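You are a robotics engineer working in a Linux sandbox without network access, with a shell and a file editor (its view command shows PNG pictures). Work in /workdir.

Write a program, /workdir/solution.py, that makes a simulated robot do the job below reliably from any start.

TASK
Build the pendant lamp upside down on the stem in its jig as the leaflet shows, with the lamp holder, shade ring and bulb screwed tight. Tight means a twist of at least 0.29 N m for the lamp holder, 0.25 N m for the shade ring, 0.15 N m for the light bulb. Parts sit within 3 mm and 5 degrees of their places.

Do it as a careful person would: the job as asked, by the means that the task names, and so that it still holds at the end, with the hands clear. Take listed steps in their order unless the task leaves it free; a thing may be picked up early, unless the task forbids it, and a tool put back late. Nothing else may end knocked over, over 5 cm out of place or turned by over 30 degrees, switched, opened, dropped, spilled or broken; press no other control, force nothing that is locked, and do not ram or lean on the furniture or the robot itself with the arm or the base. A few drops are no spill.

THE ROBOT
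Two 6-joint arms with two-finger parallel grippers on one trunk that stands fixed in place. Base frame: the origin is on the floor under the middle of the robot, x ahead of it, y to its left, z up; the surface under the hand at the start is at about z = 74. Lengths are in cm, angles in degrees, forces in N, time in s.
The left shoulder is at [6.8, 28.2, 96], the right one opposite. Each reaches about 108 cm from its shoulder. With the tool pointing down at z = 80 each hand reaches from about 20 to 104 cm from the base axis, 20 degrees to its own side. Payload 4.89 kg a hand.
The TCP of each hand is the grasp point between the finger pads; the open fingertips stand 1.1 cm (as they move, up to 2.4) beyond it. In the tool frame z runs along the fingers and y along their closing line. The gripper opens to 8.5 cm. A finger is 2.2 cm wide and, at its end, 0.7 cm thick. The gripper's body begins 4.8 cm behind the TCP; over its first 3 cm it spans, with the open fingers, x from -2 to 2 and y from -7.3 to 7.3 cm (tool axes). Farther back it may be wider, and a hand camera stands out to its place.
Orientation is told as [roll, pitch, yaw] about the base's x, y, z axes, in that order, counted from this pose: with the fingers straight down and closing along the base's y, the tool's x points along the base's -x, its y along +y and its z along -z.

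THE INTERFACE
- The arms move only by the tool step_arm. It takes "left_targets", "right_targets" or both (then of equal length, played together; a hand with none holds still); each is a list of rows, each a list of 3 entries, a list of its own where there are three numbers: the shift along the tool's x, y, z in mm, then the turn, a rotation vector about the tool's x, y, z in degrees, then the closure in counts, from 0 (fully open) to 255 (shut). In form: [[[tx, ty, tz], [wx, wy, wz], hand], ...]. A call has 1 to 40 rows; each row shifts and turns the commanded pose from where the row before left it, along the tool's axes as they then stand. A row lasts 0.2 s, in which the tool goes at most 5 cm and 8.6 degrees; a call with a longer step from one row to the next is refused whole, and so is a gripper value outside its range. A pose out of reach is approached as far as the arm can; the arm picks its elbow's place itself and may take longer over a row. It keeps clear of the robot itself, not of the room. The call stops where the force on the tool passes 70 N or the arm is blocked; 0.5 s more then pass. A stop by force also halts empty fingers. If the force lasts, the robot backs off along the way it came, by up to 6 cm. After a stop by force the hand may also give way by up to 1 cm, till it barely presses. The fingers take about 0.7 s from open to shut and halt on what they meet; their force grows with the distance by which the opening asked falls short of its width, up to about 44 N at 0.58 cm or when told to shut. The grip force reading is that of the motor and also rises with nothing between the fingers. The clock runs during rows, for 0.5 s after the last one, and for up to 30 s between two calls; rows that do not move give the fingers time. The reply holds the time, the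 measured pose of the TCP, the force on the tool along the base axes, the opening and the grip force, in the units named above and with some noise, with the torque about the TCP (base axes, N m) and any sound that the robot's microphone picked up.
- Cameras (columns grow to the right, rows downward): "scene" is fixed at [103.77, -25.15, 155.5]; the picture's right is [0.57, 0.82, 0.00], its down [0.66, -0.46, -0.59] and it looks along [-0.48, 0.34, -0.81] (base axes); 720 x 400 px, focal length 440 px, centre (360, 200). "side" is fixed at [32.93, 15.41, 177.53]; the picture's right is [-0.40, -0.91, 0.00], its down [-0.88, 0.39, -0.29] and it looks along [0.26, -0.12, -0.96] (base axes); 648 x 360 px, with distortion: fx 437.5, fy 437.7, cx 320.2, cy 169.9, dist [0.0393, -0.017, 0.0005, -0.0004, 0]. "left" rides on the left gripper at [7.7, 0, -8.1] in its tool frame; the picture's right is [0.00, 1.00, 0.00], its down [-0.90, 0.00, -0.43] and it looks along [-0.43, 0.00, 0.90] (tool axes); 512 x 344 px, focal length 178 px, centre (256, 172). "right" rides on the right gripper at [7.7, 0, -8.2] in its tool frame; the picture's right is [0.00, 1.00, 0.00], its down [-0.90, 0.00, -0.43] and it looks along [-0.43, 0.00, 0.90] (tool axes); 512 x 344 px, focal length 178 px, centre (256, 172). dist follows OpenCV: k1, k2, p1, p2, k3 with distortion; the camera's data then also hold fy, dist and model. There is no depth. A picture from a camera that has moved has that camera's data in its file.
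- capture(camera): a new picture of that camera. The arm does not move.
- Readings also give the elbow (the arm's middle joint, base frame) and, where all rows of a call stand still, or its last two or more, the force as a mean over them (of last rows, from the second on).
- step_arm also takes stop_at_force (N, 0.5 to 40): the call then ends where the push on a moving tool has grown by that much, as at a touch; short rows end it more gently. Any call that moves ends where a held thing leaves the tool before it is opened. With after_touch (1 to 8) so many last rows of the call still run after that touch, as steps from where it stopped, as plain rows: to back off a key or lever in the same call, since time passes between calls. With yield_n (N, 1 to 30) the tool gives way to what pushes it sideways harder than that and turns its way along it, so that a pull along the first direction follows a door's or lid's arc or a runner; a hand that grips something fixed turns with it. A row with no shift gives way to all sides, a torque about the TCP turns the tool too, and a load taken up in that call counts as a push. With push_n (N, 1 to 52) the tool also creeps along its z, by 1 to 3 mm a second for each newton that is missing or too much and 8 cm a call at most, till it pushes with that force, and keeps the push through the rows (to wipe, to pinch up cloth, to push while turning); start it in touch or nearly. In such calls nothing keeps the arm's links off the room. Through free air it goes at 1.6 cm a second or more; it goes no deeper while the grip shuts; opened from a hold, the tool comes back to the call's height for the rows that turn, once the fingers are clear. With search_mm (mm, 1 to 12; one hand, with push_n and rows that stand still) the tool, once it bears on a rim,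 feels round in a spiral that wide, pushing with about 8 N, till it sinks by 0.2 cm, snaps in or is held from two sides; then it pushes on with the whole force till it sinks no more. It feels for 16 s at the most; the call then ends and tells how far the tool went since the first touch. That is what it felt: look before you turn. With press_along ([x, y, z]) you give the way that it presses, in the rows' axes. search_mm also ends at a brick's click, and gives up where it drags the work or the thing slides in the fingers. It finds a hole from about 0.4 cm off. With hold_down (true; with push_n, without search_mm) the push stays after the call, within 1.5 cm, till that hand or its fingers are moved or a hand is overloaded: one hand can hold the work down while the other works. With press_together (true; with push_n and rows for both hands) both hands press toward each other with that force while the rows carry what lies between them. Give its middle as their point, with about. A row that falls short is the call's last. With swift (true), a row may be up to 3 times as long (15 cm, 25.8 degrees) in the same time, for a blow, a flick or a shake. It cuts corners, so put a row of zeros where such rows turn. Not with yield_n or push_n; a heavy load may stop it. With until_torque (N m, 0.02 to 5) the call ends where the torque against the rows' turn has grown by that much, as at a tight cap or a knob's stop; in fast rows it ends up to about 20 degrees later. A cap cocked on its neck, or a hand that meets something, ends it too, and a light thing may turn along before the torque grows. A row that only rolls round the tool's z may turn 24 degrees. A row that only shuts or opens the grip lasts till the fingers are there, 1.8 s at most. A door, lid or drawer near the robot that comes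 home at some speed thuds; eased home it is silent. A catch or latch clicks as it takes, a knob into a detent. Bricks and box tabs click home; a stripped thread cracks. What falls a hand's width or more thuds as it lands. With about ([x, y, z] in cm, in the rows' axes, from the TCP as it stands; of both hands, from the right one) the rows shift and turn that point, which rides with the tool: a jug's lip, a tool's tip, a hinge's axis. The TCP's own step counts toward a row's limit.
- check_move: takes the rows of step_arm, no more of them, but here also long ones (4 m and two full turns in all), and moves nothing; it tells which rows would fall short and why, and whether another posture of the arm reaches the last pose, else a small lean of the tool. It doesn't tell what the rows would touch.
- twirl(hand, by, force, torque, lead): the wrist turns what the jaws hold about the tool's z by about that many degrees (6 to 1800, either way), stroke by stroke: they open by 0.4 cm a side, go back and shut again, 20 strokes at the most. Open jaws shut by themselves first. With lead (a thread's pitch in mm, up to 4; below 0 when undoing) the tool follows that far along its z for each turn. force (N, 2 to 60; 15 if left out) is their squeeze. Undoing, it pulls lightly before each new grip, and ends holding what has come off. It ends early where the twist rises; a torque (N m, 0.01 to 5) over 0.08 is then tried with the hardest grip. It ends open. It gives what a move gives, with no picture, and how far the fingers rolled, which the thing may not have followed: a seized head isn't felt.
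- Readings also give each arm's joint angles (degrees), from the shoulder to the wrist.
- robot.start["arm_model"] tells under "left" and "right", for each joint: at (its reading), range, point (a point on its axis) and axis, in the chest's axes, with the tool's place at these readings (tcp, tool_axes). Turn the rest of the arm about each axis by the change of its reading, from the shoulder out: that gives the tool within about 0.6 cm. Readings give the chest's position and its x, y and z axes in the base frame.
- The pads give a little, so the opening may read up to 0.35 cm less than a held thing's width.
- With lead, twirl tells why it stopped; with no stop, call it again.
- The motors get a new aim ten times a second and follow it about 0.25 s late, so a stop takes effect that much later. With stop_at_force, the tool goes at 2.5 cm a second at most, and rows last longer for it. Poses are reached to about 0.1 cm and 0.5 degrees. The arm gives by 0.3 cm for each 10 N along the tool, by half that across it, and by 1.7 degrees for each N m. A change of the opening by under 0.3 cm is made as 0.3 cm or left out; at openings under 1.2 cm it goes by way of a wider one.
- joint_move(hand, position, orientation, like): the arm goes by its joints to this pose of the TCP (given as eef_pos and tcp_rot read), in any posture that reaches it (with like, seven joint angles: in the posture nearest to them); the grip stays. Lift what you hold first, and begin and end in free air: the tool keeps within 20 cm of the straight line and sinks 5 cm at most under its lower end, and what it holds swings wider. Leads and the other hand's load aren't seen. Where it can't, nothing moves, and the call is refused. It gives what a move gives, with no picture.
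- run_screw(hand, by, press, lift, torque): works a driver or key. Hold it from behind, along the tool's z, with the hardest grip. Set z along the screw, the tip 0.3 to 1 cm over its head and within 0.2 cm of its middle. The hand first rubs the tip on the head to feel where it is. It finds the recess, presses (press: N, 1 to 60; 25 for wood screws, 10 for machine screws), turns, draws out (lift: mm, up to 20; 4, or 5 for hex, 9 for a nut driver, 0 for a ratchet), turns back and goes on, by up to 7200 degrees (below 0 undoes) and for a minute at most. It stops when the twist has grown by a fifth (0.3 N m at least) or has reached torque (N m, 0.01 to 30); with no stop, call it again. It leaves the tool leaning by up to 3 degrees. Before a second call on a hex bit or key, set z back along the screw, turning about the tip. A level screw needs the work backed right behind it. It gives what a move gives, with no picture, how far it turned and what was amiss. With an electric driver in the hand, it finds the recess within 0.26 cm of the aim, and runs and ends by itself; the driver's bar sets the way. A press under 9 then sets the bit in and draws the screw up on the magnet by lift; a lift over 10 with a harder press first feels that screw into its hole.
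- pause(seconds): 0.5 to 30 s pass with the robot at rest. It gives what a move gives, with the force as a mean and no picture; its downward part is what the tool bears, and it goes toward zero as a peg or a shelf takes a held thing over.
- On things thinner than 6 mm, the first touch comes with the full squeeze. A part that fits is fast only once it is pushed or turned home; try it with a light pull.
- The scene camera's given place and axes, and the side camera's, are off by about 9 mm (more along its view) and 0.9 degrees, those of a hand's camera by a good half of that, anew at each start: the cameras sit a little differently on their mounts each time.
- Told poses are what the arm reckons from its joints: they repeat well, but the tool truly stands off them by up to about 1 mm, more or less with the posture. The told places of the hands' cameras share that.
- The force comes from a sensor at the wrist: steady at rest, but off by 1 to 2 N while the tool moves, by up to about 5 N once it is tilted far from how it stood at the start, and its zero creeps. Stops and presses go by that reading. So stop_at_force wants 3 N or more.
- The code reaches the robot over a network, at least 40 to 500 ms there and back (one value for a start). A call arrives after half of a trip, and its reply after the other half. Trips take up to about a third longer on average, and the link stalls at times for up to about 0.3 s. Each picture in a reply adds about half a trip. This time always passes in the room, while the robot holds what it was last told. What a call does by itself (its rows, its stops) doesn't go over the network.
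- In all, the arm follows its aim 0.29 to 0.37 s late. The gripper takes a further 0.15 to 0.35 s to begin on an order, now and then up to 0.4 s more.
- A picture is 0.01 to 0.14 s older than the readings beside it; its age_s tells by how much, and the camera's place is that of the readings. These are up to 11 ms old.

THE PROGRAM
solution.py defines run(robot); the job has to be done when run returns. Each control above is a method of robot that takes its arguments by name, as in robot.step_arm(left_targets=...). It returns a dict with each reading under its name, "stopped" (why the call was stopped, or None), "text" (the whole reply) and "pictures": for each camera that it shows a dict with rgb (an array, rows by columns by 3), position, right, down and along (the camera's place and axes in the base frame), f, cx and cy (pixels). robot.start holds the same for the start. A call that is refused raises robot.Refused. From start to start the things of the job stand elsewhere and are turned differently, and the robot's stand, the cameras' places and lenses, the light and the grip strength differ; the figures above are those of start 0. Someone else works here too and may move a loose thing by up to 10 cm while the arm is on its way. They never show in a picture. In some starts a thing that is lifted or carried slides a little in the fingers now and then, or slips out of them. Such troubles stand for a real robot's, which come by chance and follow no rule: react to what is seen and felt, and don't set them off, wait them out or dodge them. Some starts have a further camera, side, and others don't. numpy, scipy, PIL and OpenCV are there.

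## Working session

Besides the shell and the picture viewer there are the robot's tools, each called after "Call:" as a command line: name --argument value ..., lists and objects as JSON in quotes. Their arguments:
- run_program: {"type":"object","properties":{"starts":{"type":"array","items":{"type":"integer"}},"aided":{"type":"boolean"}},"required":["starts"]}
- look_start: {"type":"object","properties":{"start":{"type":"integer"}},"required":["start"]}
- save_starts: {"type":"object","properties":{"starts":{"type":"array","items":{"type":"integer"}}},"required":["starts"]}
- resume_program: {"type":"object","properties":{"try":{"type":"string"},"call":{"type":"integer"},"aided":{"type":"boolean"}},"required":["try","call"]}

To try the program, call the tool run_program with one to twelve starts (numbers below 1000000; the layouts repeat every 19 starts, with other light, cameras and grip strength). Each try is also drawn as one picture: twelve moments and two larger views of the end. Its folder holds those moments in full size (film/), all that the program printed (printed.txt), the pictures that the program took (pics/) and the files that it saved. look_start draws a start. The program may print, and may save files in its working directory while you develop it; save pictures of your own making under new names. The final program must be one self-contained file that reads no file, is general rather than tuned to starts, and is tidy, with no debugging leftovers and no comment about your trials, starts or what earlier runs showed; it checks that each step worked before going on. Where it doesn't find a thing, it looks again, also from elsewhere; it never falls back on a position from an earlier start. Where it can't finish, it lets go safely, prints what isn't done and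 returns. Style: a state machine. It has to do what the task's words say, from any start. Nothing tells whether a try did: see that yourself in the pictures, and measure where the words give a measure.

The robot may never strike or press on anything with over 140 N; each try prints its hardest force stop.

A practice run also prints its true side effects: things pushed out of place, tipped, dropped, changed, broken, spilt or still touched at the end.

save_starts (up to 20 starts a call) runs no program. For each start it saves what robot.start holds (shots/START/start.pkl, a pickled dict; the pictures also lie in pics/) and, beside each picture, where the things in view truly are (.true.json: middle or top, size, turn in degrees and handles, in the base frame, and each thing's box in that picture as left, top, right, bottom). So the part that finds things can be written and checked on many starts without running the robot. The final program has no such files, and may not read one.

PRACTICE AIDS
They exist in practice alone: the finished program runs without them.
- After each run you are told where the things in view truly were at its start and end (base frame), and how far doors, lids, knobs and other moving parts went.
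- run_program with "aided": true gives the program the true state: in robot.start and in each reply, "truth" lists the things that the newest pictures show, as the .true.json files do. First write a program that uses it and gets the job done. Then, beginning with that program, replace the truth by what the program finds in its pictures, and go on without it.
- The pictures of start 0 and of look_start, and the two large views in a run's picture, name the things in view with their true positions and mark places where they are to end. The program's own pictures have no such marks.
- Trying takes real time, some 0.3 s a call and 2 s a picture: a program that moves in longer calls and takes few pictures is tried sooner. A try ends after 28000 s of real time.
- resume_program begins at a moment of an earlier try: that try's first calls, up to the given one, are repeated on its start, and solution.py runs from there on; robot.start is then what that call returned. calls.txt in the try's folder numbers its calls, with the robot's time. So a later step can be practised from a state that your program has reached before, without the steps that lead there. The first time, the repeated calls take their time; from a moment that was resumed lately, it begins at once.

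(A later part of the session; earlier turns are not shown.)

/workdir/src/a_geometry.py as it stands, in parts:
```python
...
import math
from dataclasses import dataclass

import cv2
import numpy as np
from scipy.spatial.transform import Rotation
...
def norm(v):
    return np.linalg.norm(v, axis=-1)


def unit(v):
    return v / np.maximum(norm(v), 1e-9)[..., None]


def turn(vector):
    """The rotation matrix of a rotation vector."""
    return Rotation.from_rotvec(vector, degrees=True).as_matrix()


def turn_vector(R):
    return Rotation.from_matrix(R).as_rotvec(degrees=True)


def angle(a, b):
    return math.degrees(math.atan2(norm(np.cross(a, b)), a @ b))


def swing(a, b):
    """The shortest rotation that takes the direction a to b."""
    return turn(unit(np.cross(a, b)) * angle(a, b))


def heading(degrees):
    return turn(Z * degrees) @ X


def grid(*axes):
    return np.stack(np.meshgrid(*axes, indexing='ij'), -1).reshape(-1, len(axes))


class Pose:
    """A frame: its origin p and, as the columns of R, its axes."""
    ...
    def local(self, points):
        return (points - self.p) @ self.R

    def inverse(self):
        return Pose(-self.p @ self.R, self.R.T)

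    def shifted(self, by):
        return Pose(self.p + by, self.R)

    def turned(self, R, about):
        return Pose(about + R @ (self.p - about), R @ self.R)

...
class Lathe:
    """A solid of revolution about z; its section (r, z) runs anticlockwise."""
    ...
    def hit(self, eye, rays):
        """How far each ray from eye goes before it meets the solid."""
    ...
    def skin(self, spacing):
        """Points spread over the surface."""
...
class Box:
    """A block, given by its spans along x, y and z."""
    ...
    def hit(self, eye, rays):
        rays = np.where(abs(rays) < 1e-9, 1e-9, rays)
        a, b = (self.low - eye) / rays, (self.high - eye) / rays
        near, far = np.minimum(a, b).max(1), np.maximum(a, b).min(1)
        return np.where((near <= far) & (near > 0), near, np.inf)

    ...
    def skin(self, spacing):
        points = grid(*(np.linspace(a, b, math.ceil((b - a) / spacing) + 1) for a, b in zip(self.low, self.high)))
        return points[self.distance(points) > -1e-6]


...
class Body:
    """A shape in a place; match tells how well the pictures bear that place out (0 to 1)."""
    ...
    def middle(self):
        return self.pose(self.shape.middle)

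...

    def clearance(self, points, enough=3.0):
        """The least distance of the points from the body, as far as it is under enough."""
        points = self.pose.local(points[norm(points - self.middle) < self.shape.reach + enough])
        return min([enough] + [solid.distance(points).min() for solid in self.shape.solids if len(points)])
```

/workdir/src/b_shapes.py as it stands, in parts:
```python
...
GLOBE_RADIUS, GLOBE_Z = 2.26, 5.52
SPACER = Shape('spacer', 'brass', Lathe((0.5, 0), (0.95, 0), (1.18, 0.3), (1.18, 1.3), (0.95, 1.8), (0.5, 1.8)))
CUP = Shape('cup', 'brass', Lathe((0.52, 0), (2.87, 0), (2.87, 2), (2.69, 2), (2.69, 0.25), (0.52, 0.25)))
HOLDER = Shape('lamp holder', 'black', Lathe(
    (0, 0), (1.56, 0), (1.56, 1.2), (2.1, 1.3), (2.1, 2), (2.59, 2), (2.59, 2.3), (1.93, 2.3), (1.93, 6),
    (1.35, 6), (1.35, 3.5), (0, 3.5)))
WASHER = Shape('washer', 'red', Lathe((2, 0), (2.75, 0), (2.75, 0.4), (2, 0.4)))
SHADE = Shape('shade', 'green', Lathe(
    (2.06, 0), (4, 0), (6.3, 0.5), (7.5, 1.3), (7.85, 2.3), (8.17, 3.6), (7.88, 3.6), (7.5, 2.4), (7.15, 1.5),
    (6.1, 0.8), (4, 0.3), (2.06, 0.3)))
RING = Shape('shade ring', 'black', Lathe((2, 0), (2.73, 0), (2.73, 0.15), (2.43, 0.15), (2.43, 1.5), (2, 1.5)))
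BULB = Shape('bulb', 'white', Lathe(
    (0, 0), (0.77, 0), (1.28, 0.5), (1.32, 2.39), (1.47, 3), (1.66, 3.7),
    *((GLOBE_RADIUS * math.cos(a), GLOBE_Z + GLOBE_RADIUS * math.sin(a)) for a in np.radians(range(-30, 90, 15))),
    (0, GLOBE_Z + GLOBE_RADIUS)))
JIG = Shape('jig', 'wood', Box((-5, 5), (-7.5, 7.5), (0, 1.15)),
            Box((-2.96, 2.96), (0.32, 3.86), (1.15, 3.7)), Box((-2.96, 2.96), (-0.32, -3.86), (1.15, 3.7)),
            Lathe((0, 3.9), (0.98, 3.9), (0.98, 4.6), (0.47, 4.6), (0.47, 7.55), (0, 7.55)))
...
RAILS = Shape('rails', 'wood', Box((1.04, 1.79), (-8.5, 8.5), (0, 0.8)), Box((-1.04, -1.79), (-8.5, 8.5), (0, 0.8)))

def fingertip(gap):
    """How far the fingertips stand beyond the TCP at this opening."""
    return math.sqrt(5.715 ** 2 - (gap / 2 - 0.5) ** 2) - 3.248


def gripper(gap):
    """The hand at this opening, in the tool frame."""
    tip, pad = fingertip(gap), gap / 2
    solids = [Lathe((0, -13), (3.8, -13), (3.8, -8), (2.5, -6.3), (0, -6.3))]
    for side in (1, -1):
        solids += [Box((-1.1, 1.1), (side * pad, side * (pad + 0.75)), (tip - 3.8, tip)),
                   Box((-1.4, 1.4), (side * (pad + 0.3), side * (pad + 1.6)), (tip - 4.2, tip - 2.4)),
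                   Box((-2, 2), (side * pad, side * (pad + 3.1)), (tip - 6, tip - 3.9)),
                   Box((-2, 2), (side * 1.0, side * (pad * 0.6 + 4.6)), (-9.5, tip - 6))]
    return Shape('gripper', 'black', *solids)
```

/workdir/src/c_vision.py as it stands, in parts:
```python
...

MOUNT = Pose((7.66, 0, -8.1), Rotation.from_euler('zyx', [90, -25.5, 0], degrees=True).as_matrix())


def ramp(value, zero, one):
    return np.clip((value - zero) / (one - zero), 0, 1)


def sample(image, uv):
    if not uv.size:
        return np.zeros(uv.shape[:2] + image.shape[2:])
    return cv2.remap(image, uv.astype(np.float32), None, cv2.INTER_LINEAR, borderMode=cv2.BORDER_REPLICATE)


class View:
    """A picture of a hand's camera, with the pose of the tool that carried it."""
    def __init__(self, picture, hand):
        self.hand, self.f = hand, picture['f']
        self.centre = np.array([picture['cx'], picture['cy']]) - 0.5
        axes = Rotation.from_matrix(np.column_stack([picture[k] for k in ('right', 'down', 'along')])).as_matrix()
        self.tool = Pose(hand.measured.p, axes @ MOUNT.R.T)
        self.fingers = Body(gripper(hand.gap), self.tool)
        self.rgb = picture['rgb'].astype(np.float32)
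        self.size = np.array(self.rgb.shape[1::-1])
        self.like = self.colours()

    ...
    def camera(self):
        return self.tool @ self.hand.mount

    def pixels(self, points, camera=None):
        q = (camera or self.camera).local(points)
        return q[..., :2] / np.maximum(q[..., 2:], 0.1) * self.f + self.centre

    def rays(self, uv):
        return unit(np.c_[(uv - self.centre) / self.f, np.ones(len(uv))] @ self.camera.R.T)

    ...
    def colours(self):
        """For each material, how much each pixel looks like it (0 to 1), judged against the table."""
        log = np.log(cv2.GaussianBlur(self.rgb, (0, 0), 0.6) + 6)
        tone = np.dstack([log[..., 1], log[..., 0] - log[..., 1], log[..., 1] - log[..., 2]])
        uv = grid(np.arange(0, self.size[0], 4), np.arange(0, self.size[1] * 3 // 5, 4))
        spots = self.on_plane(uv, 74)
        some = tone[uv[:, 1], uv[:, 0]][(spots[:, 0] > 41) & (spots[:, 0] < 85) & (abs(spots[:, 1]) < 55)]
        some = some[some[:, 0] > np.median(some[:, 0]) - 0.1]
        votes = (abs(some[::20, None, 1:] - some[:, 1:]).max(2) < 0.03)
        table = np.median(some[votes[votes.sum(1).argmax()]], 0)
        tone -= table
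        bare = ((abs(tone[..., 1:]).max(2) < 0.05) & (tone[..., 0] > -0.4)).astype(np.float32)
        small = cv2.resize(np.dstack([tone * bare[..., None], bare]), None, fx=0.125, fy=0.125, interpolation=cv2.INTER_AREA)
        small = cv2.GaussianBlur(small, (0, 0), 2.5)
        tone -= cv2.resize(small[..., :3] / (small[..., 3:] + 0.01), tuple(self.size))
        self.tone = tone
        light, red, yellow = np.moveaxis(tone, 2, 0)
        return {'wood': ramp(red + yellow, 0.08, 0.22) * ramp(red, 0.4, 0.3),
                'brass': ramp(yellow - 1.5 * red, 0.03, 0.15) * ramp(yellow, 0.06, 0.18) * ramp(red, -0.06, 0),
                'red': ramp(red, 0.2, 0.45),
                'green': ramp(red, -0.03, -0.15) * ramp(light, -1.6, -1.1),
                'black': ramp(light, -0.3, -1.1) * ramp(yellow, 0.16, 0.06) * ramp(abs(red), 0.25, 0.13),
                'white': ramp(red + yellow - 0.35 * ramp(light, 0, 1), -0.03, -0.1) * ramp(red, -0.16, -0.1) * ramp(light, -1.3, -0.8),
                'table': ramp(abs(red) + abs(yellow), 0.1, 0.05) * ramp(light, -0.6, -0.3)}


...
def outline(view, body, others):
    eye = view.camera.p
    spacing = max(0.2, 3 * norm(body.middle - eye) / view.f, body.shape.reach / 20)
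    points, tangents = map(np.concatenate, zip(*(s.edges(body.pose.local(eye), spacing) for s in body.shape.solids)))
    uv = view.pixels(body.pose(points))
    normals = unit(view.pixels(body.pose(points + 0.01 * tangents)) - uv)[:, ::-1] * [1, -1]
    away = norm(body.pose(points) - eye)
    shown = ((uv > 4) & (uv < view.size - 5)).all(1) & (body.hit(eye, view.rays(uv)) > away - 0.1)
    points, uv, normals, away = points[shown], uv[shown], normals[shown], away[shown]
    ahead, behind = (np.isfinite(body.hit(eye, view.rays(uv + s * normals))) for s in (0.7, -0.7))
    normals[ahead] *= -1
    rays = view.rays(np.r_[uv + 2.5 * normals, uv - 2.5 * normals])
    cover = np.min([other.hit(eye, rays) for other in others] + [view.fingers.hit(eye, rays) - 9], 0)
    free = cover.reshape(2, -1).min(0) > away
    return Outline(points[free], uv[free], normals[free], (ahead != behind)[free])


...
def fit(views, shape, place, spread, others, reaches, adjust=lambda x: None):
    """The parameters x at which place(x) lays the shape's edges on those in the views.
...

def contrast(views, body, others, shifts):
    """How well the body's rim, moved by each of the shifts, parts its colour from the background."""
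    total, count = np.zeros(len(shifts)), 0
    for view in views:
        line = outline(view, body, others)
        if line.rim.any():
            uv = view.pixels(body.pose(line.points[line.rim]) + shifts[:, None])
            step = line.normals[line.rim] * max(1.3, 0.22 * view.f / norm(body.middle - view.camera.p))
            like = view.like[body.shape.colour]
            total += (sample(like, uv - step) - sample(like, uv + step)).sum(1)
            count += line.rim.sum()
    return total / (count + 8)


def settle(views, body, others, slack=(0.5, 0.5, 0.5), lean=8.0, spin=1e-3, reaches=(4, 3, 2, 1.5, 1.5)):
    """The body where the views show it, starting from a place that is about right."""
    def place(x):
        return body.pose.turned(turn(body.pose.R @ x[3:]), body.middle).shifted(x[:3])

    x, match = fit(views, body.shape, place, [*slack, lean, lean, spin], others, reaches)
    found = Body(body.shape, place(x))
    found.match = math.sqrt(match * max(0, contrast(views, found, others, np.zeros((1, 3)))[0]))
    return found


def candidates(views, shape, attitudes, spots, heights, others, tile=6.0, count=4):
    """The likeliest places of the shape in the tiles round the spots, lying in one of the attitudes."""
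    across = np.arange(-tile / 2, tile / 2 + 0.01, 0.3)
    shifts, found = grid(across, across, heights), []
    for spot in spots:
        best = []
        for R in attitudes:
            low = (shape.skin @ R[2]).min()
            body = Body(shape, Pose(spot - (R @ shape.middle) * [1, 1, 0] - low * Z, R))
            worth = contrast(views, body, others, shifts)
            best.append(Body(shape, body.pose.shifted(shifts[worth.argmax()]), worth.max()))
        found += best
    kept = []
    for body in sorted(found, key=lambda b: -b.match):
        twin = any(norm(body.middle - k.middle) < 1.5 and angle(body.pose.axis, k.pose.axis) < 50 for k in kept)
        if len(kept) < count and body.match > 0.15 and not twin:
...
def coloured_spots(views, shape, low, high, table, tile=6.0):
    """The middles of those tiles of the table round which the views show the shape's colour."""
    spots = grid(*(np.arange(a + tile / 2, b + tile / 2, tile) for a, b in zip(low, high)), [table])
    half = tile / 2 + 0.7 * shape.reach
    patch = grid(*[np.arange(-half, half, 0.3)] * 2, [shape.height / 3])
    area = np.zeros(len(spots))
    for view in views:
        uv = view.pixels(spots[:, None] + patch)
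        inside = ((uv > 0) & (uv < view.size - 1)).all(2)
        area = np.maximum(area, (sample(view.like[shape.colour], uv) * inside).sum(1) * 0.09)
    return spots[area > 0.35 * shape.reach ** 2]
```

```bash
cd /workdir && python3 - <<'E'
s=open('src/c_vision.py').read()
i=s.index('def contrast(')
s=s[:i]+'''def contrast(views, body, others, shifts):
    """How well the body's rim, moved by each of the shifts, parts its colour from the background."""
    total, count = np.zeros(len(shifts)), 0
    for view in views:
        line = outline(view, body, others)
        uv = view.pixels(body.pose(line.points[line.rim]) + shifts[:, None])
        step = line.normals[line.rim] * max(1.3, 0.22 * view.f / norm(body.middle - view.camera.p))
        like = view.like[body.shape.colour]
        total += (sample(like, uv - step) - sample(like, uv + step)).sum(1)
        count += line.rim.sum()
    return total / (count + 8)


def best_shift(views, body, others, shifts):
    worth = contrast(views, body, others, shifts)
    return Body(body.shape, body.pose.shifted(shifts[worth.argmax()]), worth.max())


def settle(views, body, others, spread=FREE, axes=np.eye(3), about=None):
    """The body where the views show it, starting from a place that is about right.

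    spread tells how far it may lie off that place along the axes, and how far turned about them.
    """
    def place(x):
        return body.pose.turned(turn(axes @ x[3:]), body.middle if about is None else about).shifted(axes @ x[:3])

    x, match = fit(views, body.shape, place, spread, others, (4, 3, 2, 1.5, 1.5))
    found = Body(body.shape, place(x))
    found.match = math.sqrt(match * max(0, contrast(views, found, others, np.zeros((1, 3)))[0]))
    return found


def coloured_tiles(views, shape, table):
    """The middles of those tiles of the table round which the views show the shape's colour."""
    spots = grid(*(np.arange(low + TILE / 2, high, TILE) for low, high in WORK_AREA), [table])
    half = TILE / 2 + 0.7 * shape.reach
    patch = grid(*[np.arange(-half, half, 0.3)] * 2, [shape.height / 3])
    area = np.zeros(len(spots))
    for view in views:
        uv = view.pixels(spots[:, None] + patch)
        inside = ((uv > 0) & (uv < view.size - 1)).all(2)
        area = np.maximum(area, (sample(view.like[shape.colour], uv) * inside).sum(1) * 0.3 ** 2)
    return spots[area > 0.35 * shape.reach ** 2]


def search(views, shape, attitudes, others, table, heights=(0,), spread=FREE):
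    """The shape where it best fits the views, lying in one of the attitudes; None if it fits nowhere."""
    across = np.arange(-TILE / 2, TILE / 2 + 0.01, 0.3)
    shifts, guesses, tried = grid(across, across, heights), [], []
    for spot, R in itertools.product(coloured_tiles(views, shape, table), attitudes):
        guesses.append(best_shift(views, lay(shape, R, spot), others, shifts))
    for guess in sorted(guesses, key=lambda body: -body.match):
        if len(tried) == 4 or guess.match < 0.15:
            break
        twin = any(norm(guess.middle - b.middle) < 1.5 and angle(guess.pose.axis, b.pose.axis) < 50 for b in tried)
        if not twin and not any(guess.overlaps(other) for other in others):
            tried.append(settle(views, guess, others, spread))
    return max((body for body in tried if body.match > FAIR_MATCH), key=lambda body: body.match, default=None)

'''
s=s.replace('''as_matrix())


def ramp''','''as_matrix())
WORK_AREA = ((38, 86), (-60, 60))
TILE = 6.0
FAIR_MATCH = 0.36
FREE = (0.5, 0.5, 0.5, 8, 8, 8)
FLAT = (0.5, 0.5, 0.02, 0.1, 0.1, 8)


def ramp''')
s=s.replace('''    cover = np.min([other.hit(eye, rays) for other in others] + [view.fingers.hit(eye, rays) - 9], 0)
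    free = cover.reshape(2, -1).min(0) > away
''','''    free = np.ones(len(uv), bool)
    for other in [view.fingers, *others]:
        depth = other.hit(eye, rays).reshape(2, -1).min(0)
        confusing = other is view.fingers or other.shape.colour == body.shape.colour
        free &= np.isinf(depth) if confusing else depth > away
''')
s=s.replace("        self.tone = tone\n","")
open('src/c_vision.py','w').write(s)
s=open('src/a_geometry.py').read()
s=s.rstrip()+'''

    def overlaps(self, other):
        return norm(self.middle - other.middle) < 1.5 or np.mean(other.distance(self.skin) < -0.2) > 0.15


def lay(shape, R, spot):
    """The shape, turned by R, resting on the level of the spot with its middle over it."""
    return Body(shape, Pose(spot - R @ shape.middle * [1, 1, 0] - (shape.skin @ R[2]).min() * Z, R))

'''
i=s.index('    def clearance(self, points, enough'); j=s.index('    def overlaps')
s=s[:i]+'''    def distance(self, points, enough=3.0):
        """The signed distance of each point from the body, as far as it is under enough."""
        gaps = np.full(len(points), enough)
        near = norm(points - self.middle) < self.shape.reach + enough
        if near.any():
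            points = self.pose.local(points[near])
            gaps[near] = np.min([gaps[near]] + [solid.distance(points) for solid in self.shape.solids], 0)
        return gaps

'''+s[j:]
s=s.replace("from dataclasses import dataclass\n","from dataclasses import dataclass\nfrom enum import Enum, auto\nfrom functools import lru_cache\n")
open('src/a_geometry.py','w').write(s)
s=open('src/b_shapes.py').read()
s=s.replace('def gripper(gap):','@lru_cache(maxsize=None)\ndef gripper(gap):')
s=s.replace('''    solids = [Lathe((0, -13), (3.8, -13), (3.8, -8), (2.5, -6.3), (0, -6.3))]''','''    solids = [Lathe((0, -30), (4.5, -30), (4.5, -14), (3.8, -13), (3.8, -8), (2.5, -6.3), (0, -6.3)),
              Box((4, 10.5), (-2.6, 2.6), (-12.5, -8.9))]''')
s=s.replace('''

def fingertip''','''
BULB_LYING = turn(Y * 79.7)
BULB_IN_STAND = 0.45
STAND_HOLE_TOP = 1.75

# For a grip from above: the width, and the height of the fingertips over the part's foot.
GRIPS = {SPACER: (2.37, 0.3), CUP: (5.76, 0.5), HOLDER: (3.8, 3.8), WASHER: (5.47, 0.05), RING: (4.75, 0.45),
         BULB: (4.48, GLOBE_Z - 1.15), SHADE: (0.45, 2.2)}
SHADE_WALL, SHADE_WALL_LEAN = 7.78, 10


@dataclass(frozen=True)
class Step:
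    """A line of the leaflet. The heights are those of the part's foot over the table."""
    shape: Shape
    entry: float        # where it meets the stem or the holder
    lands: float        # how far it slides on by itself
    seat: float         # where it ends
    torque: float = 0   # what it is tightened to: about half as much again as counts as tight


STEPS = (Step(SPACER, 7.55, 4.6, 4.6), Step(CUP, 7.55, 6.4, 6.4), Step(HOLDER, 7.55, 7.2, 6.7, 0.45),
         Step(WASHER, 12.7, 9.05, 9.05), Step(SHADE, 12.7, 9.45, 9.45), Step(WASHER, 12.7, 9.78, 9.78),
         Step(RING, 12.7, 11.2, 10.18, 0.39), Step(BULB, 12.7, 11.85, 10.72, 0.23))


def fingertip''')
open('src/b_shapes.py','w').write(s)
E
sed -i 's/self.fingers = Body(gripper(hand.gap), self.tool)/self.fingers = Body(gripper(round(hand.gap, 1)), self.tool)/' src/c_vision.py
cat > src/d_hand.py <<'E'

# --------------------------------------------------------------------- hands

DOWN = np.diag([-1.0, 1.0, -1.0])
WIDE = 8.5
MAX_YAW = 120


class Trouble(Exception):
    """A step did not go as it should."""


def attitude(yaw, lean=(0, 0, 0)):
    """The tool pointing down, turned about the vertical by yaw and then leant over."""
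    return turn(lean) @ turn(Z * yaw) @ DOWN


def yaw_and_lean(R):
    lean = turn_vector(swing(-Z, R[:, 2]))
    flat = turn(-lean) @ R @ DOWN
    return math.degrees(math.atan2(flat[1, 0], flat[0, 0])), lean


def between(a, b, pace, spin=8.0):
    """Even steps from a to b that never take the wrist past the ends of its roll."""
    (yaw_a, lean_a), (yaw_b, lean_b) = yaw_and_lean(a.R), yaw_and_lean(b.R)
    count = math.ceil(max(norm(b.p - a.p) / pace, (abs(yaw_b - yaw_a) + norm(lean_b - lean_a)) / spin, 1))
    return [Pose(a.p + s * (b.p - a.p), attitude(yaw_a + s * (yaw_b - yaw_a), lean_a + s * (lean_b - lean_a)))
            for s in np.arange(1, count + 1) / count]


def through(poses, pace, spin=8.0):
    return [pose for a, b in itertools.pairwise(poses) for pose in between(a, b, pace, spin)]


class Hand:
    """An arm with its gripper and camera. aim is the commanded pose, load a held body in the tool frame."""

    def __init__(self, robot, side):
        self.robot, self.side = robot, side
        self.sign = 1 if side == 'left' else -1
        self.mount, self.jig, self.load = MOUNT, None, None
        self.read(robot.start)
        self.aim, self.opening = self.measured, self.gap

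    def read(self, reply):
        rotation = Rotation.from_euler('xyz', reply[self.side + '_tcp_rot'], degrees=True)
        self.measured = Pose(reply[self.side + '_eef_pos'], rotation.as_matrix() @ DOWN)
        self.gap = reply[self.side + '_finger_gap']
        self.torque = reply[self.side + '_ft_torque'][2]

    @property
    def held(self):
        """The load in the base frame."""
        return Body(self.load.shape, self.measured @ self.load.pose)

    def rows(self, poses):
        closure = int(np.clip(round(255 * (1 - self.opening / WIDE)), 0, 255))
        steps = [a.inverse() @ b for a, b in itertools.pairwise([self.aim, *poses])]
        return {self.side + '_targets': [[(10 * step.p).round(4).tolist(), turn_vector(step.R).round(4).tolist(), closure]
                                         for step in steps]}

    def reaches(self, *poses):
        reply = self.robot.check_move(**self.rows(through([self.aim, *poses], 25, 60)))
        return 'fall short' not in reply['text']

    def play(self, poses, **options):
        """Runs through the poses, one a row; returns why it was stopped, if it was."""
        for first in range(0, len(poses), 40):
            part = poses[first:first + 40]
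            reply = self.robot.step_arm(**self.rows(part), **options)
            self.read(reply)
            self.aim = self.measured if reply['stopped'] or 'push_n' in options else part[-1]
            if reply['stopped']:
                return reply['stopped']
        return None

    def go(self, *poses, pace=4.0):
        """Moves through free air and makes up for what the arm ends off the last pose."""
        for _ in range(3):
            stopped = self.play(through([self.aim, *poses], pace) + [poses[-1]])
            if stopped:
                raise Trouble(f'the {self.side} hand was {stopped}')
            miss = self.aim.inverse() @ self.measured
            if norm(miss.p) < 0.08 and norm(turn_vector(miss.R)) < 0.5:
                return
            self.aim, poses = self.measured, poses[-1:]
        if norm(miss.p) > 0.5:
            raise Trouble(f'the {self.side} hand does not get where it should')

    def feel(self, goal, force, pace):
        """Moves toward the goal; True if it touches something on the way."""
        stopped = self.play(between(self.aim, goal, pace), stop_at_force=force)
        if stopped and 'as much as was asked' not in stopped:
            raise Trouble(f'the {self.side} hand was {stopped}')
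        return bool(stopped)

    def grip(self, opening):
        self.opening = min(opening, WIDE)
        self.play([self.aim])

    def twist(self, readings=3):
        """The mean torque about the vertical, with the hand at rest."""
        total = 0.0
        for _ in range(readings):
            self.read(self.robot.pause(seconds=0.5))
            total += self.torque
        return total / readings

    def look(self):
        return View(self.robot.capture(camera=self.side)['pictures'][self.side], self)

E
cat > src/e_plan.py <<'E'

# ------------------------------------------------------------------ planning

@dataclass
class Grasp:
    tool: Pose
    width: float
    cost: float
    play: float = 0.0

    @property
    def opening(self):
        return self.width + self.play

    def backed(self, distance):
        return self.tool.shifted(-distance * self.tool.axis)


def upright(body):
    return angle(body.pose.axis, Z) < 35


def grasps_from_above(body):
    """Grasps of a standing part: by its outside, or the shade by its wall."""
    width, height = GRIPS[body.shape]
    lean = turn(turn_vector(swing(Z, body.pose.axis)) * (angle(body.pose.axis, Z) > 4))
    for yaw in range(-MAX_YAW, MAX_YAW + 1, 10):
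        tips = [Pose(Z * height, attitude(yaw))]
        if body.shape is SHADE:
            tips = [Pose(Z * height + SHADE_WALL * out, attitude(yaw, np.cross(Z, out) * SHADE_WALL_LEAN))
                    for out in (heading(yaw + 90), heading(yaw - 90))]
        for tip in tips:
            yield Grasp(Pose(body.pose.p, lean) @ tip @ Pose(-fingertip(width) * Z), width, abs(yaw) / 100)


def grasps_of_lying_bulb(body, slant):
    """Grasps across the globe, from above or slanting toward the cap with the camera on top."""
    width, height = GRIPS[BULB]
    cap = unit(-body.pose.axis * [1, 1, 0])
    bearing = math.degrees(math.atan2(cap[1], cap[0]))
    for yaw in ((bearing + way + 180) % 360 - 180 for way in ((180,) if slant else (0, 180))):
        if abs(yaw) <= MAX_YAW + 5:
            tip = Pose(body.pose(GLOBE_Z * Z), attitude(yaw, np.cross(cap, Z) * slant))
            yield Grasp(tip @ Pose((GLOBE_Z - height - fingertip(width)) * Z), width, abs(yaw) / 100)


def spins(pose, load, about):
    """The tool poses that bring the load to the pose, turned any way about the vertical through a point."""
    tools = (pose.turned(turn(Z * spin), about) @ load.pose.inverse() for spin in range(0, 360, 10))
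    return [tool for tool in tools if abs(yaw_and_lean(tool.R)[0]) <= MAX_YAW]


class Bench:
    """What is known of the table and of what stands on it."""

    def __init__(self):
        self.table = 74.0
        self.jig = self.stand = None
        self.fixtures, self.loose, self.built = [], [], []

    def others(self, *skipped):
        return [body for body in self.fixtures + self.loose + self.built if body not in skipped]

    def room(self, points, bodies):
        """How near the points come to the bodies or to the leaflet, which leans back behind the parts."""
        back = max([self.jig.middle[0] + 15] + [body.skin[:, 0].max() + 1 for body in self.loose])
        leaflet = (back - points[:, 0]) * 0.8 + (points[:, 2] - self.table) * 0.6
        return min([leaflet.min()] + [body.distance(points).min() for body in bodies])

    def hand_room(self, tool, opening, bodies, lifts=(0,), way=Z):
        """The least room round the hand on a straight way out from a pose."""
        points = tool(gripper(round(opening, 1)).skin)
        if points[:, 2].min() < self.table - 0.1:
            return -1.0
        return min(self.room(points + lift * way, bodies) for lift in lifts)

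    def route(self, hand, goal, bodies):
        """Waypoints to the goal: up, across and down, as low as keeps the hand and its load clear."""
        points = gripper(round(hand.gap, 1)).skin
        if hand.load:
            points = np.r_[points, hand.load.skin]
        start = hand.aim
        floor = min(start.p[2], goal.p[2])
        lifts = [(a, b) for a in range(0, 31, 2) for b in range(0, 31, 2)
                 if a == 0 or b == 0 or abs(start.p[2] + a - goal.p[2] - b) <= 1]
        for a, b in sorted(lifts, key=sum):
            ends = start.shifted(a * Z), goal.shifted(b * Z)
            way = [ends[0]] + between(*ends, 1.5, 12)
            if all(self.room(q, bodies) > 1.5 and q[:, 2].min() > self.table + 1.5 for q in (pose(points) for pose in way)):
                return [*ends, goal]
        top = max(floor, self.table + 28)
        return [Pose((*pose.p[:2], max(pose.p[2], top)), pose.R) for pose in (start, goal)] + [goal]

    def ranked(self, grasps, bodies):
        """The grasps that leave the fingers room, the best first, each with the play to open by."""
        good = []
        for grasp in grasps:
            for play in (2.2, 1.4, 0.8):
                room = self.hand_room(grasp.tool, grasp.width + play, bodies, (0, 1.5, 4, 8), -grasp.tool.axis)
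                shut = self.hand_room(grasp.tool, grasp.width, bodies)
                if room > 0 and shut > -0.1:
                    cost = grasp.cost + 4 * max(0, 1 - room) + 1.5 * (2.2 - play)
                    good.append(Grasp(grasp.tool, grasp.width, cost, play))
                if room > 1:
                    break
        return sorted(good, key=lambda grasp: grasp.cost)

    def free_spots(self, body, views):
        """Bare places on the table for the body, away from the jig, the nearest first."""
        centre, radius = self.jig.pose.p, body.shape.reach + 2.5
        spots = grid(np.arange(-14, 11, 2.0), np.arange(-46, 47, 2.0), [0]) + centre
        disc = grid(*[np.linspace(-radius, radius, 15)] * 2, [0])
        disc = disc[norm(disc) <= radius]
        for spot in sorted(spots, key=lambda spot: norm(spot - body.middle)):
            patch = spot + disc
            if norm(spot - centre) < 17 + radius / 2 or self.room(patch + 0.5 * Z, self.others(body)) < 0.5:
                continue
            bare = np.max([sample(view.like['table'], view.pixels(patch[None]))[0] * view.shows(patch) for view in views], 0)
            if bare.mean() > 0.7:
                yield spot

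E
python3 - <<'E'
s=open('/workdir/src/c_vision.py').read()
s=s.replace('''    def rays(self, uv):''','''    def shows(self, points):
        uv = self.pixels(points)
        return ((uv > 4) & (uv < self.size - 5)).all(-1)

    def rays(self, uv):''')
s=s.replace('''shown = ((uv > 4) & (uv < view.size - 5)).all(1) & (''','''shown = view.shows(body.pose(points)) & (''')
s=s.replace('''        uv = view.pixels(spots[:, None] + patch)
        inside = ((uv > 0) & (uv < view.size - 1)).all(2)
        area = np.maximum(area, (sample(view.like[shape.colour], uv) * inside).sum(1) * 0.3 ** 2)''','''        like = sample(view.like[shape.colour], view.pixels(spots[:, None] + patch)) * view.shows(spots[:, None] + patch)
        area = np.maximum(area, like.sum(1) * 0.3 ** 2)''')
open('/workdir/src/c_vision.py','w').write(s)
E
cat > src/f_job.py <<'E'

# ------------------------------------------------------------- state machine

class State(Enum):
    CALIBRATE = auto()  # find the jig, and learn from it how the cameras sit on the hands
    SURVEY = auto()     # find the parts that are still to be built in
    CHOOSE = auto()     # decide which part goes where next
    PICK = auto()
    PUT_ASIDE = auto()  # lay the part on a bare spot of the table
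    STAND = auto()      # set the bulb upright in its stand
    MOUNT = auto()      # slip the part on to the lamp
    SCREW = auto()
    INSPECT = auto()
    RECOVER = auto()
    FINISH = auto()
    DONE = auto()


BULB_SLANT = 45
HOVER = 2.0
PATIENCE = 8


class Job:
    def __init__(self, robot):
        self.robot = robot
        self.hands = [Hand(robot, 'left'), Hand(robot, 'right')]
        self.bench = Bench()
        self.views = []         # the latest views of the whole table
        self.done = 0           # steps of the leaflet that are done
        self.troubles = 0       # in the present step
        self.hand = self.part = self.grasp = self.destination = None

    def run(self):
        state = State.CALIBRATE
        while state is not State.DONE:
            try:
                state = getattr(self, state.name.lower())()
            except (Trouble, self.robot.Refused) as trouble:
                print(f'{state.name.lower()}: {trouble}')
                self.troubles += 1
                if state is State.FINISH:
                    break
                state = State.RECOVER if self.troubles < PATIENCE else State.FINISH
        missing = [step.shape.name for step in STEPS[self.done:]]
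        print('Not done: ' + ', '.join(missing) if missing else 'The lamp is built.')

    @property
    def step(self):
        return STEPS[self.done]

    # ---- moving

    def travel(self, hand, goal, *skipped):
        """Takes a hand to the goal, once the other is out of the way."""
        for other in self.hands:
            if other is not hand:
                self.park(other)
        if self.bench.jig is None:
            hand.go(goal)
        else:
            hand.go(*self.bench.route(hand, goal, self.bench.others(*skipped)), pace=3 if hand.load else 4)

    def park(self, hand):
        home = Pose((52, 46 * hand.sign, self.bench.table + 34), attitude(0))
        if norm(hand.aim.p - home.p) > 1:
            hand.go(Pose((*hand.aim.p[:2], max(hand.aim.p[2], home.p[2] - 6)), hand.aim.R), home)

    def let_go(self, hand, distance=7.0):
        """Opens the fingers a little and draws them off the part."""
        part, hand.load = hand.held, None
        hand.grip(hand.gap + 1.2)
        hand.go(hand.aim.shifted(-distance * hand.aim.axis), pace=1.5)
        return part

    # ---- looking

    def overview(self, x=62, yaw=0):
        views = []
        for hand in sorted(self.hands, key=lambda hand: hand is not self.hand):
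            for y in (36, 12) if hand.aim.p[1] * hand.sign > 24 else (12, 36):
                self.travel(hand, Pose((x, y * hand.sign, self.bench.table + 34), attitude(yaw * hand.sign)))
                hand.grip(WIDE)
                views.append(hand.look())
        return views

    def find(self, views, shape, others):
        """A part of this shape, wherever the views show one."""
        attitudes = [turn(Z * a) @ BULB_LYING for a in range(0, 360, 24)] if shape is BULB else [np.eye(3)]
        body = search(views, shape, attitudes, others, self.bench.table, (0, 0.7) if shape is WASHER else (0,))
        return body and self.rested(views, body, others)

    def rested(self, views, body, others):
        """The body's place made surer, if it lies as it would on the bare table."""
        tilt = angle(body.pose.axis, Z)
        rest = angle(BULB_LYING[:, 2], Z) if body.shape is BULB else 0
        if abs(tilt - rest) > 6 or abs(body.skin[:, 2].min() - self.bench.table) > 0.35:
            return body
        R = turn(unit(np.cross(Z, body.pose.axis)) * (rest - tilt)) @ body.pose.R
        flat = settle(views, lay(body.shape, R, np.r_[body.middle[:2], self.bench.table]), others, FLAT)
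        return flat if flat.match > body.match - 0.12 else body

    def refind(self, views, body):
        """The body in close views, if it is still about where it was."""
        others = self.bench.others(body)
        across = np.arange(-1.2, 1.21, 0.2)
        found = settle(views, best_shift(views, body, others, grid(across, across, [0])), others)
        return self.rested(views, found, others) if found.match > FAIR_MATCH else None

    def weigh_up_load(self, hand):
        """Sees how the load sits in the fingers."""
        view, held = hand.look(), hand.held
        axes, pads = view.tool.R, view.tool(Z * (fingertip(hand.gap) - 0.5))
        across = np.arange(-1.0, 1.01, 0.2)
        shifts = grid(across, [0], across) @ axes.T
        guesses = [best_shift([view], Body(held.shape, held.pose.turned(turn(axes[:, 1] * a), pads)), self.bench.built, shifts)
                   for a in (0, -8, 8, -16, 16, -26, 26)]
        spread = (0.4, 0.3, 0.4, 4, 6, 3) if held.shape is SHADE else (0.4, 0.04, 0.4, 1, 6, 1)
        starts = [held, max(guesses, key=lambda body: body.match)]
        near, far = (settle([view], body, self.bench.built, spread, axes, pads) for body in starts)
        found = far if far.match > near.match + 0.05 else near
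        if found.match < FAIR_MATCH:
            raise Trouble(f'the {held.shape.name} is not to be seen in the fingers')
        hand.load = Body(held.shape, view.tool.inverse() @ found.pose)

    # ---- states

    def calibrate(self):
        self.views = self.overview()
        turns = [turn(Z * a) for a in (0, -12, 12)]
        jig = search(self.views[:1] + self.views[1:2], JIG, turns, [], self.bench.table, spread=(1, 1, 1, 0.1, 0.1, 5))
        if jig is None:
            raise Trouble('the jig is not to be seen')
        for hand in self.hands[::-1]:
            views = []
            for yaw, pitch, away in ((0, 0, 21), (-75, -22, 23), (-75, 12, 20), (0, 15, 21), (75, 12, 20), (75, -22, 23)):
                R = turn(Z * yaw) @ turn(Y * pitch) @ DOWN
                goal = Pose(jig.pose(2.5 * Z) - R @ MOUNT(away * Z), R)
                if not views:
                    self.travel(hand, goal.shifted(8 * Z))
                hand.go(goal)
                views.append(hand.look())

            def adjust(x, hand=hand):
                hand.mount = MOUNT @ Pose(x[4:7], turn(x[7:]))

            def place(x):
                return Pose(jig.pose.p + x[:3], turn(Z * x[3]) @ jig.pose.R)

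            x, match = fit(views, JIG, place, (2, 2, 1, 5, 0.7, 0.7, 0.7, 1, 1, 1), [], (18, 12, 8, 5, 3, 2, 1.5, 1.5), adjust)
            if match < 0.6:
                raise Trouble(f'the {hand.side} camera does not make out the jig')
            hand.jig = place(x)
        bench = self.bench
        bench.jig = Body(JIG, Pose(np.mean([hand.jig.p for hand in self.hands], 0), self.hands[0].jig.R))
        bench.fixtures, bench.table = [bench.jig], bench.jig.pose.p[2]
        self.find_parts(self.views)
        bench.stand = search(self.views, STAND, [bench.jig.pose.R], bench.others(), bench.table, spread=FLAT)
        bench.fixtures += [bench.stand] if bench.stand else []
        rails = search(self.views, RAILS, [bench.jig.pose.R], bench.others(), bench.table, spread=FLAT)
        bench.fixtures += [rails] if rails else []
        return State.CHOOSE

    def find_parts(self, views):
        bench = self.bench
        known, bench.loose = bench.loose, []
        for step in sorted(STEPS[self.done:], key=lambda step: (step.shape is BULB, -step.shape.reach)):
            body = None
            if step.shape is BULB and bench.stand:
                body = settle(views, Body(BULB, bench.stand.pose.shifted(BULB_IN_STAND * Z)), bench.others())
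                body = body if body.match > FAIR_MATCH and upright(body) else None
            body = body or self.find(views, step.shape, bench.others())
            bench.loose += [body] if body else []

    def survey(self):
        for x, yaw in ((62, 0), (52, -25), (70, 25)):
            self.views = self.overview(x, yaw)
            self.find_parts(self.views)
            if len(self.bench.loose) == len(STEPS) - self.done:
                break
        if not any(body.shape is self.step.shape for body in self.bench.loose):
            raise Trouble(f'the {self.step.shape.name} is not to be found')
        return State.CHOOSE

    def choose(self):
        if self.done == len(STEPS):
            return State.FINISH
        bench, shape = self.bench, self.step.shape
        if len(bench.loose) < len(STEPS) - self.done and not self.troubles:
            self.troubles += 1
            return State.SURVEY
        errands = []
        if shape in (SHADE, BULB):
            for bulb in (body for body in bench.loose if body.shape is BULB and not upright(body)):
                errands += [(bulb, State.STAND), (bulb, State.PUT_ASIDE)]
        if shape is SHADE:
            overhang = [Body(SHADE, bench.jig.pose.shifted(self.step.seat * Z))]
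            errands += [(body, State.PUT_ASIDE) for body in bench.loose
                        if body.shape in (WASHER, RING) and norm(body.middle - bench.jig.pose.p) < 20
                        and not any(g.cost < 3 for g in bench.ranked(grasps_from_above(body), bench.others(body) + overhang))]
        wanted = [body for body in bench.loose if body.shape is shape and upright(body)]
        errands += [(body, State.MOUNT) for body in sorted(wanted, key=lambda body: norm(body.middle - bench.jig.pose.p))]
        for self.part, self.destination in errands:
            for self.hand in sorted(self.hands, key=lambda hand: -hand.sign * self.part.middle[1]):
                self.grasp = self.plan_grasp()
                if self.grasp:
                    return State.PICK
        raise Trouble(f'there is no way to take hold of the {shape.name}')

    def plan_grasp(self, near=None):
        """The best grasp of the part that the hand can reach, and from which it reaches the destination."""
        bench, part = self.bench, self.part
        if upright(part):
            grasps = list(grasps_from_above(part))
        else:
            grasps = list(grasps_of_lying_bulb(part, BULB_SLANT if self.destination is State.STAND else 0))
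        for grasp in grasps if near else []:
            grasp.cost = norm(turn_vector(near.tool.R.T @ grasp.tool.R)) / 20
        end = {State.STAND: bench.stand, State.MOUNT: bench.jig}.get(self.destination, part)
        for grasp in bench.ranked(grasps, bench.others(part))[:6] if end else []:
            if self.hand.reaches(grasp.backed(9), grasp.tool, Pose(end.pose.p + 14 * Z, attitude(0))):
                return grasp
        return None

    def pick(self):
        hand, bench, views = self.hand, self.bench, []
        for distance in (9.0, 3.0):
            if views:
                hand.go(self.grasp.backed(distance), pace=2)
            else:
                self.travel(hand, self.grasp.backed(distance))
                hand.grip(max(self.grasp.opening, 7))
            views.append(hand.look())
            found = self.refind(views, self.part)
            if found is None:
                raise Trouble(f'the {self.part.shape.name} is no longer where it was')
            self.part.pose = found.pose
            self.grasp = self.plan_grasp(self.grasp)
            if self.grasp is None:
                raise Trouble(f'there is no room to take the {self.part.shape.name}')
            hand.grip(self.grasp.opening)
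        part, grasp = self.part, self.grasp
        hand.go(grasp.backed(2.0), pace=1)
        if hand.feel(grasp.tool, 6, 0.3) and norm(hand.measured.p - grasp.tool.p) > 0.3:
            raise Trouble(f'the fingers met something on the way to the {part.shape.name}')
        hand.grip(grasp.width - 0.4 if part.shape is BULB else 0)
        if abs(hand.gap - grasp.width) > 0.3:
            raise Trouble(f'the fingers did not close on the {part.shape.name}')
        pose = hand.measured.inverse() @ part.pose
        pinched = pose(GLOBE_Z * Z) if part.shape is BULB else pose(part.shape.middle)
        hand.load = Body(part.shape, pose if part.shape is SHADE else pose.shifted(-pinched[1] * Y))
        bench.loose.remove(part)
        hand.go(hand.aim.shifted(2.5 * Z), pace=0.8)
        self.weigh_up_load(hand)
        return self.destination

    def bring(self, pose, about, prefer):
        """Brings the load over its pose, upright as it will be there, and lines it up by sight.

        pose is taken turned about the vertical through about, the way that has the least prefer(tool).
        """
        hand, bench = self.hand, self.bench
        low, high = pose
        bodies, chosen = bench.others(), None
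        for _ in range(4):
            options = []
            for tool in spins(low, hand.load, about):
                room = bench.hand_room(tool, hand.gap + 1.2, bodies, (0, 1.5, 3, 6))
                cost = prefer(tool) if chosen is None else norm(turn_vector(chosen.R.T @ tool.R)) / 20
                options += [(cost + 4 * max(0, 1 - room), tool)] if room > -0.05 and cost < math.inf else []
            tools = (tool for _, tool in sorted(options, key=lambda option: option[0])[:8])
            tool = next((tool for tool in tools if hand.reaches(tool.shifted(high * Z), tool)), None)
            if tool is None:
                return None
            if chosen is None:
                self.travel(hand, tool.shifted(high * Z))
            else:
                hand.go(tool.shifted(high * Z), pace=1)
                if norm(tool.p - chosen.p) < 0.25 and norm(turn_vector(chosen.R.T @ tool.R)) < 3:
                    break
            chosen = tool
            self.weigh_up_load(hand)
        return tool

    def put_aside(self):
        hand, bench = self.hand, self.bench
        held = hand.held
        lying = held.shape is BULB
        rest = angle(BULB_LYING[:, 2], Z) if lying else 0
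        R = turn(unit(np.cross(Z, held.pose.axis)) * (rest - angle(held.pose.axis, Z))) @ held.pose.R

        def prefer(tool):
            if lying:
                bulb = Body(BULB, tool @ hand.load.pose)
                grasps = bench.ranked(grasps_of_lying_bulb(bulb, BULB_SLANT), bench.others())
                if not grasps or grasps[0].cost > 1.1 or norm(bulb.middle - bench.stand.middle) > 35:
                    return math.inf
            return norm(turn_vector(hand.aim.R.T @ tool.R)) / 100

        for spot in itertools.islice(bench.free_spots(held, self.views), 0, 400, 2):
            tool = self.bring((lay(held.shape, R, spot).pose, 2.5), spot, prefer)
            if tool:
                hand.feel(tool.shifted(-0.3 * Z), 3, 0.15)
                bench.loose.append(self.let_go(hand))
                return State.CHOOSE
        raise Trouble(f'there is no place to put the {held.shape.name} down')

    def stand(self):
        hand, bench = self.hand, self.bench
        held, hole = hand.held, bench.stand.pose.p
        pose = Pose(hole + BULB_IN_STAND * Z, swing(held.pose.axis, Z) @ held.pose.R)
        tool = self.bring((pose, STAND_HOLE_TOP + HOVER), hole, lambda tool: abs(yaw_and_lean(tool.R)[0]) / 100)
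        if tool is None:
            raise Trouble('there is no room to set the bulb in its stand')
        hand.feel(tool.shifted(-0.2 * Z), 4, 0.15)
        if hand.held.pose.p[2] > pose.p[2] + 0.3:
            hand.play([hand.aim] * 3, push_n=5, search_mm=4, press_along=(-hand.aim.R[2]).tolist())
        if hand.held.pose.p[2] > pose.p[2] + 0.3:
            raise Trouble('the bulb does not go into its stand')
        self.let_go(hand)
        bench.loose.append(Body(BULB, pose))
        return State.CHOOSE

    def height(self):
        """That of the held part's foot over the table."""
        return self.hand.held.pose.p[2] - self.hand.jig.p[2]

    def mount(self):
        hand, step = self.hand, self.step
        stem = hand.jig.p
        wish = MAX_YAW if step.torque else yaw_and_lean(hand.aim.R)[0]
        for _ in range(3):
            held = hand.held
            pose = Pose(stem + step.lands * Z, swing(held.pose.axis, Z) @ held.pose.R)
            tool = self.bring((pose, step.entry - step.lands + HOVER), stem,
                              lambda tool: abs(yaw_and_lean(tool.R)[0] - wish) / 100)
            if tool is None:
                raise Trouble(f'there is no room to put the {step.shape.name} on')
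            hand.go(tool.shifted((step.entry - step.lands + 0.4) * Z), pace=0.8)
            hand.feel(tool.shifted(-0.4 * Z), 4, 0.15)
            if self.height() > step.lands + 0.22:
                hand.play([hand.aim] * 3, push_n=5, search_mm=3, press_along=(-hand.aim.R[2]).tolist())
            if self.height() < step.lands + 0.22:
                break
            hand.go(hand.aim.shifted((step.entry + HOVER - self.height()) * Z), pace=0.8)
        else:
            raise Trouble(f'the {step.shape.name} does not go on')
        if step.torque:
            return State.SCREW
        self.let_go(hand, 9)
        return State.INSPECT

    def screw(self):
        hand, step = self.hand, self.step
        stem = hand.jig.p
        for _ in range(14):
            start = hand.aim
            room = yaw_and_lean(start.R)[0] + MAX_YAW
            poses = [start.turned(turn(-Z * a), stem) for a in np.arange(8, room + 1, 8)]
            if poses and hand.play(poses, push_n=4, until_torque=0.1, press_along=(-start.R[2]).tolist()):
                while yaw_and_lean(hand.aim.R)[0] > -MAX_YAW - 10:
                    hand.play([hand.aim.turned(turn(-Z * 3), stem)] * 2)
                    if hand.torque > step.torque - 0.05 and hand.twist() > step.torque - 0.02:
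                        if self.height() > step.seat + 0.3:
                            raise Trouble(f'the {step.shape.name} jams before it is down')
                        self.let_go(hand, 9)
                        return State.INSPECT
            held, squeeze = hand.held, hand.opening
            hand.load = None
            hand.grip(hand.gap + 1.0)
            width, height = GRIPS[step.shape]
            tool = Pose((*stem[:2], held.pose.p[2] + height + fingertip(width)), attitude(yaw_and_lean(hand.aim.R)[0]))
            hand.go(tool, pace=1)
            hand.play(between(tool, Pose(tool.p, attitude(MAX_YAW)), 1, 20))
            hand.grip(squeeze)
            hand.load = Body(step.shape, hand.measured.inverse() @ Pose((*stem[:2], held.pose.p[2])))
        raise Trouble(f'the {step.shape.name} does not get tight')

    def inspect(self):
        hand, bench, step = self.hand, self.bench, self.step
        seated = Body(step.shape, Pose(hand.jig.p + step.seat * Z))
        hand.grip(WIDE)
        found = settle([hand.look()], seated, bench.others())
        if found.match < 0.2 or norm(found.middle - seated.middle) > 0.5 or angle(found.pose.axis, Z) > 8:
            print('INSPECT DOUBT')
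        print(f'The {step.shape.name} is in its place.')
        bench.built.append(seated)
        self.done, self.troubles = self.done + 1, 0
        return State.CHOOSE

    def recover(self):
        for hand in self.hands:
            if hand.load and hand.gap > GRIPS[hand.load.shape][0] - 0.3:
                return State.FINISH
            hand.load = None
            hand.go(hand.aim.shifted(5 * Z))
        return State.SURVEY if self.bench.jig else State.CALIBRATE

    def finish(self):
        for hand in self.hands:
            self.park(hand)
        return State.DONE


def run(robot):
    Job(robot).run()
E
cat > dev/debug.py <<'E'


# ---- development logging (not part of the program)
import pickle as _pickle, traceback as _tb, time as _time, re as _re
np.set_printoptions(suppress=True, precision=2, linewidth=200)
_LOG = []; _ST = dict(n=0, t=0, truth=[], state='')
class _Robot:
    def __init__(s, r): s._r = r; s.start = r.start; s.Refused = r.Refused
    def __getattr__(s, k):
        f = getattr(s._r, k)
        def call(**kw):
            _ST['n'] += 1; r = f(**kw); _ST['t'] = r.get('time_s', _ST['t']); _ST['truth'] = r.get('truth', [])
            if k == 'check_move' and 'short' in r['text']: print('      check:', r['text'][:110])
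            if k in ('step_arm', 'pause'):
                h = next((a[:-8] for a in kw if a.endswith('_targets')), _ST.get('h', 'left')); _ST['h'] = h
                opt = {a: b for a, b in kw.items() if not a.endswith('_targets') and a != 'press_along'}
                extra = [l[:170] for l in r['text'].split('\n') if not l.startswith(('left_', 'right_', 'chest', 'time_s')) and 'as much as was asked' not in l and 'grew by the amount' not in l]
                print('   #%d %.0fs %s n%d %s %s %s F%s T%s g%.2f/%.0f %s %s' % (_ST['n'], _ST['t'], h[0], len(kw.get(h + '_targets', [])), opt or '', r[h + '_eef_pos'], r[h + '_tcp_rot'], r[h + '_ft_force'], r[h + '_ft_torque'], r[h + '_finger_gap'], r[h + '_finger_force'], 'STOP' if r['stopped'] else '', ' | '.join(extra)))
            return r
        return call
def _fmt(b): return 'None' if b is None else '%s mid %s axis %s tilt %.1f m%.2f' % (b.shape.name, b.middle, b.pose.axis, angle(b.pose.axis, Z), b.match)
def _true(b):
    key = b.shape.name.split()[-1]
    c = [t for t in _ST['truth'] if t['name'].split()[-1] == key]
    if not c: return ''
    t = min(c, key=lambda t: norm(np.array(t['centre']) - b.middle)); return ' ERR %s truetilt %s' % (b.middle - t['centre'], t['tilt'])
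def _wrap(cls, name, after):
    f = getattr(cls, name)
    def g(self, *a, **k):
        r = f(self, *a, **k); after(self, r, *a, **k); return r
    setattr(cls, name, g)
def _looked(hand, v):
    J = _ST['job']
    _LOG.append(dict(n=_ST['n'], state=_ST['state'], side=hand.side, rgb=v.rgb.astype(np.uint8), f=v.f, tool=(v.tool.p, v.tool.R), gap=hand.gap, mount=(hand.mount.p, hand.mount.R), truth=_ST['truth'], done=J.done,
                     load=hand.load and (hand.load.shape.name, hand.load.pose.p, hand.load.pose.R), table=J.bench.table, jig=hand.jig and (hand.jig.p, hand.jig.R),
                     bodies={k: [(b.shape.name, b.pose.p, b.pose.R) for b in getattr(J.bench, k)] for k in ('fixtures', 'loose', 'built')}))
    print('   LOOK %d' % (len(_LOG) - 1))
_wrap(Hand, 'look', _looked)
_settle = settle
def settle(views, body, *a, **k):
    r = _settle(views, body, *a, **k)
    if _ST['state'] not in ('calibrate', 'survey'): print('      settle%d' % len(views), _fmt(r), 'moved', r.middle - body.middle, _true(r))
    return r
_wrap(Job, 'weigh_up_load', lambda J, r, hand: print('   LOAD', hand.load.middle, hand.load.pose.axis, _true(hand.held)))
def _state(name):
    f = getattr(Job, name)
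    def g(J):
        _ST['state'] = name; _ST['job'] = J; t0 = _time.process_time()
        print('== %s (call %d, %.0fs, step %d)' % (name, _ST['n'], _ST['t'], J.done))
        r = f(J)
        if name in ('calibrate', 'survey'):
            for h in J.hands: print('   jig', h.side, h.jig.p, 'mount', MOUNT.local(h.mount.p))
            for b in J.bench.others(): print('   found', _fmt(b))
        if name == 'choose' and r is State.PICK: print('   errand', J.hand.side, _fmt(J.part), J.destination, 'yaw/lean', yaw_and_lean(J.grasp.tool.R), 'play', J.grasp.play, 'cost %.2f' % J.grasp.cost)
        print('   cpu %.1f' % (_time.process_time() - t0))
        return r
    setattr(Job, name, g)
for _s in State:
    if _s is not State.DONE: _state(_s.name.lower())
_run = run
def run(robot):
    try: _run(_Robot(robot))
    except Exception: print(_tb.format_exc())
    finally: _pickle.dump(_LOG, open('log.pkl', 'wb'))
E
cat > build.sh <<'E'
#!/bin/bash
# build.sh [debug]
cd /workdir; cat src/[a-f]_*.py > solution.py
[ "$1" = debug ] && cat dev/debug.py >> solution.py
python3 -c "import solution" && wc -l solution.py
E
chmod +x build.sh; ./build.sh debug
```

```text
1208 solution.py
```

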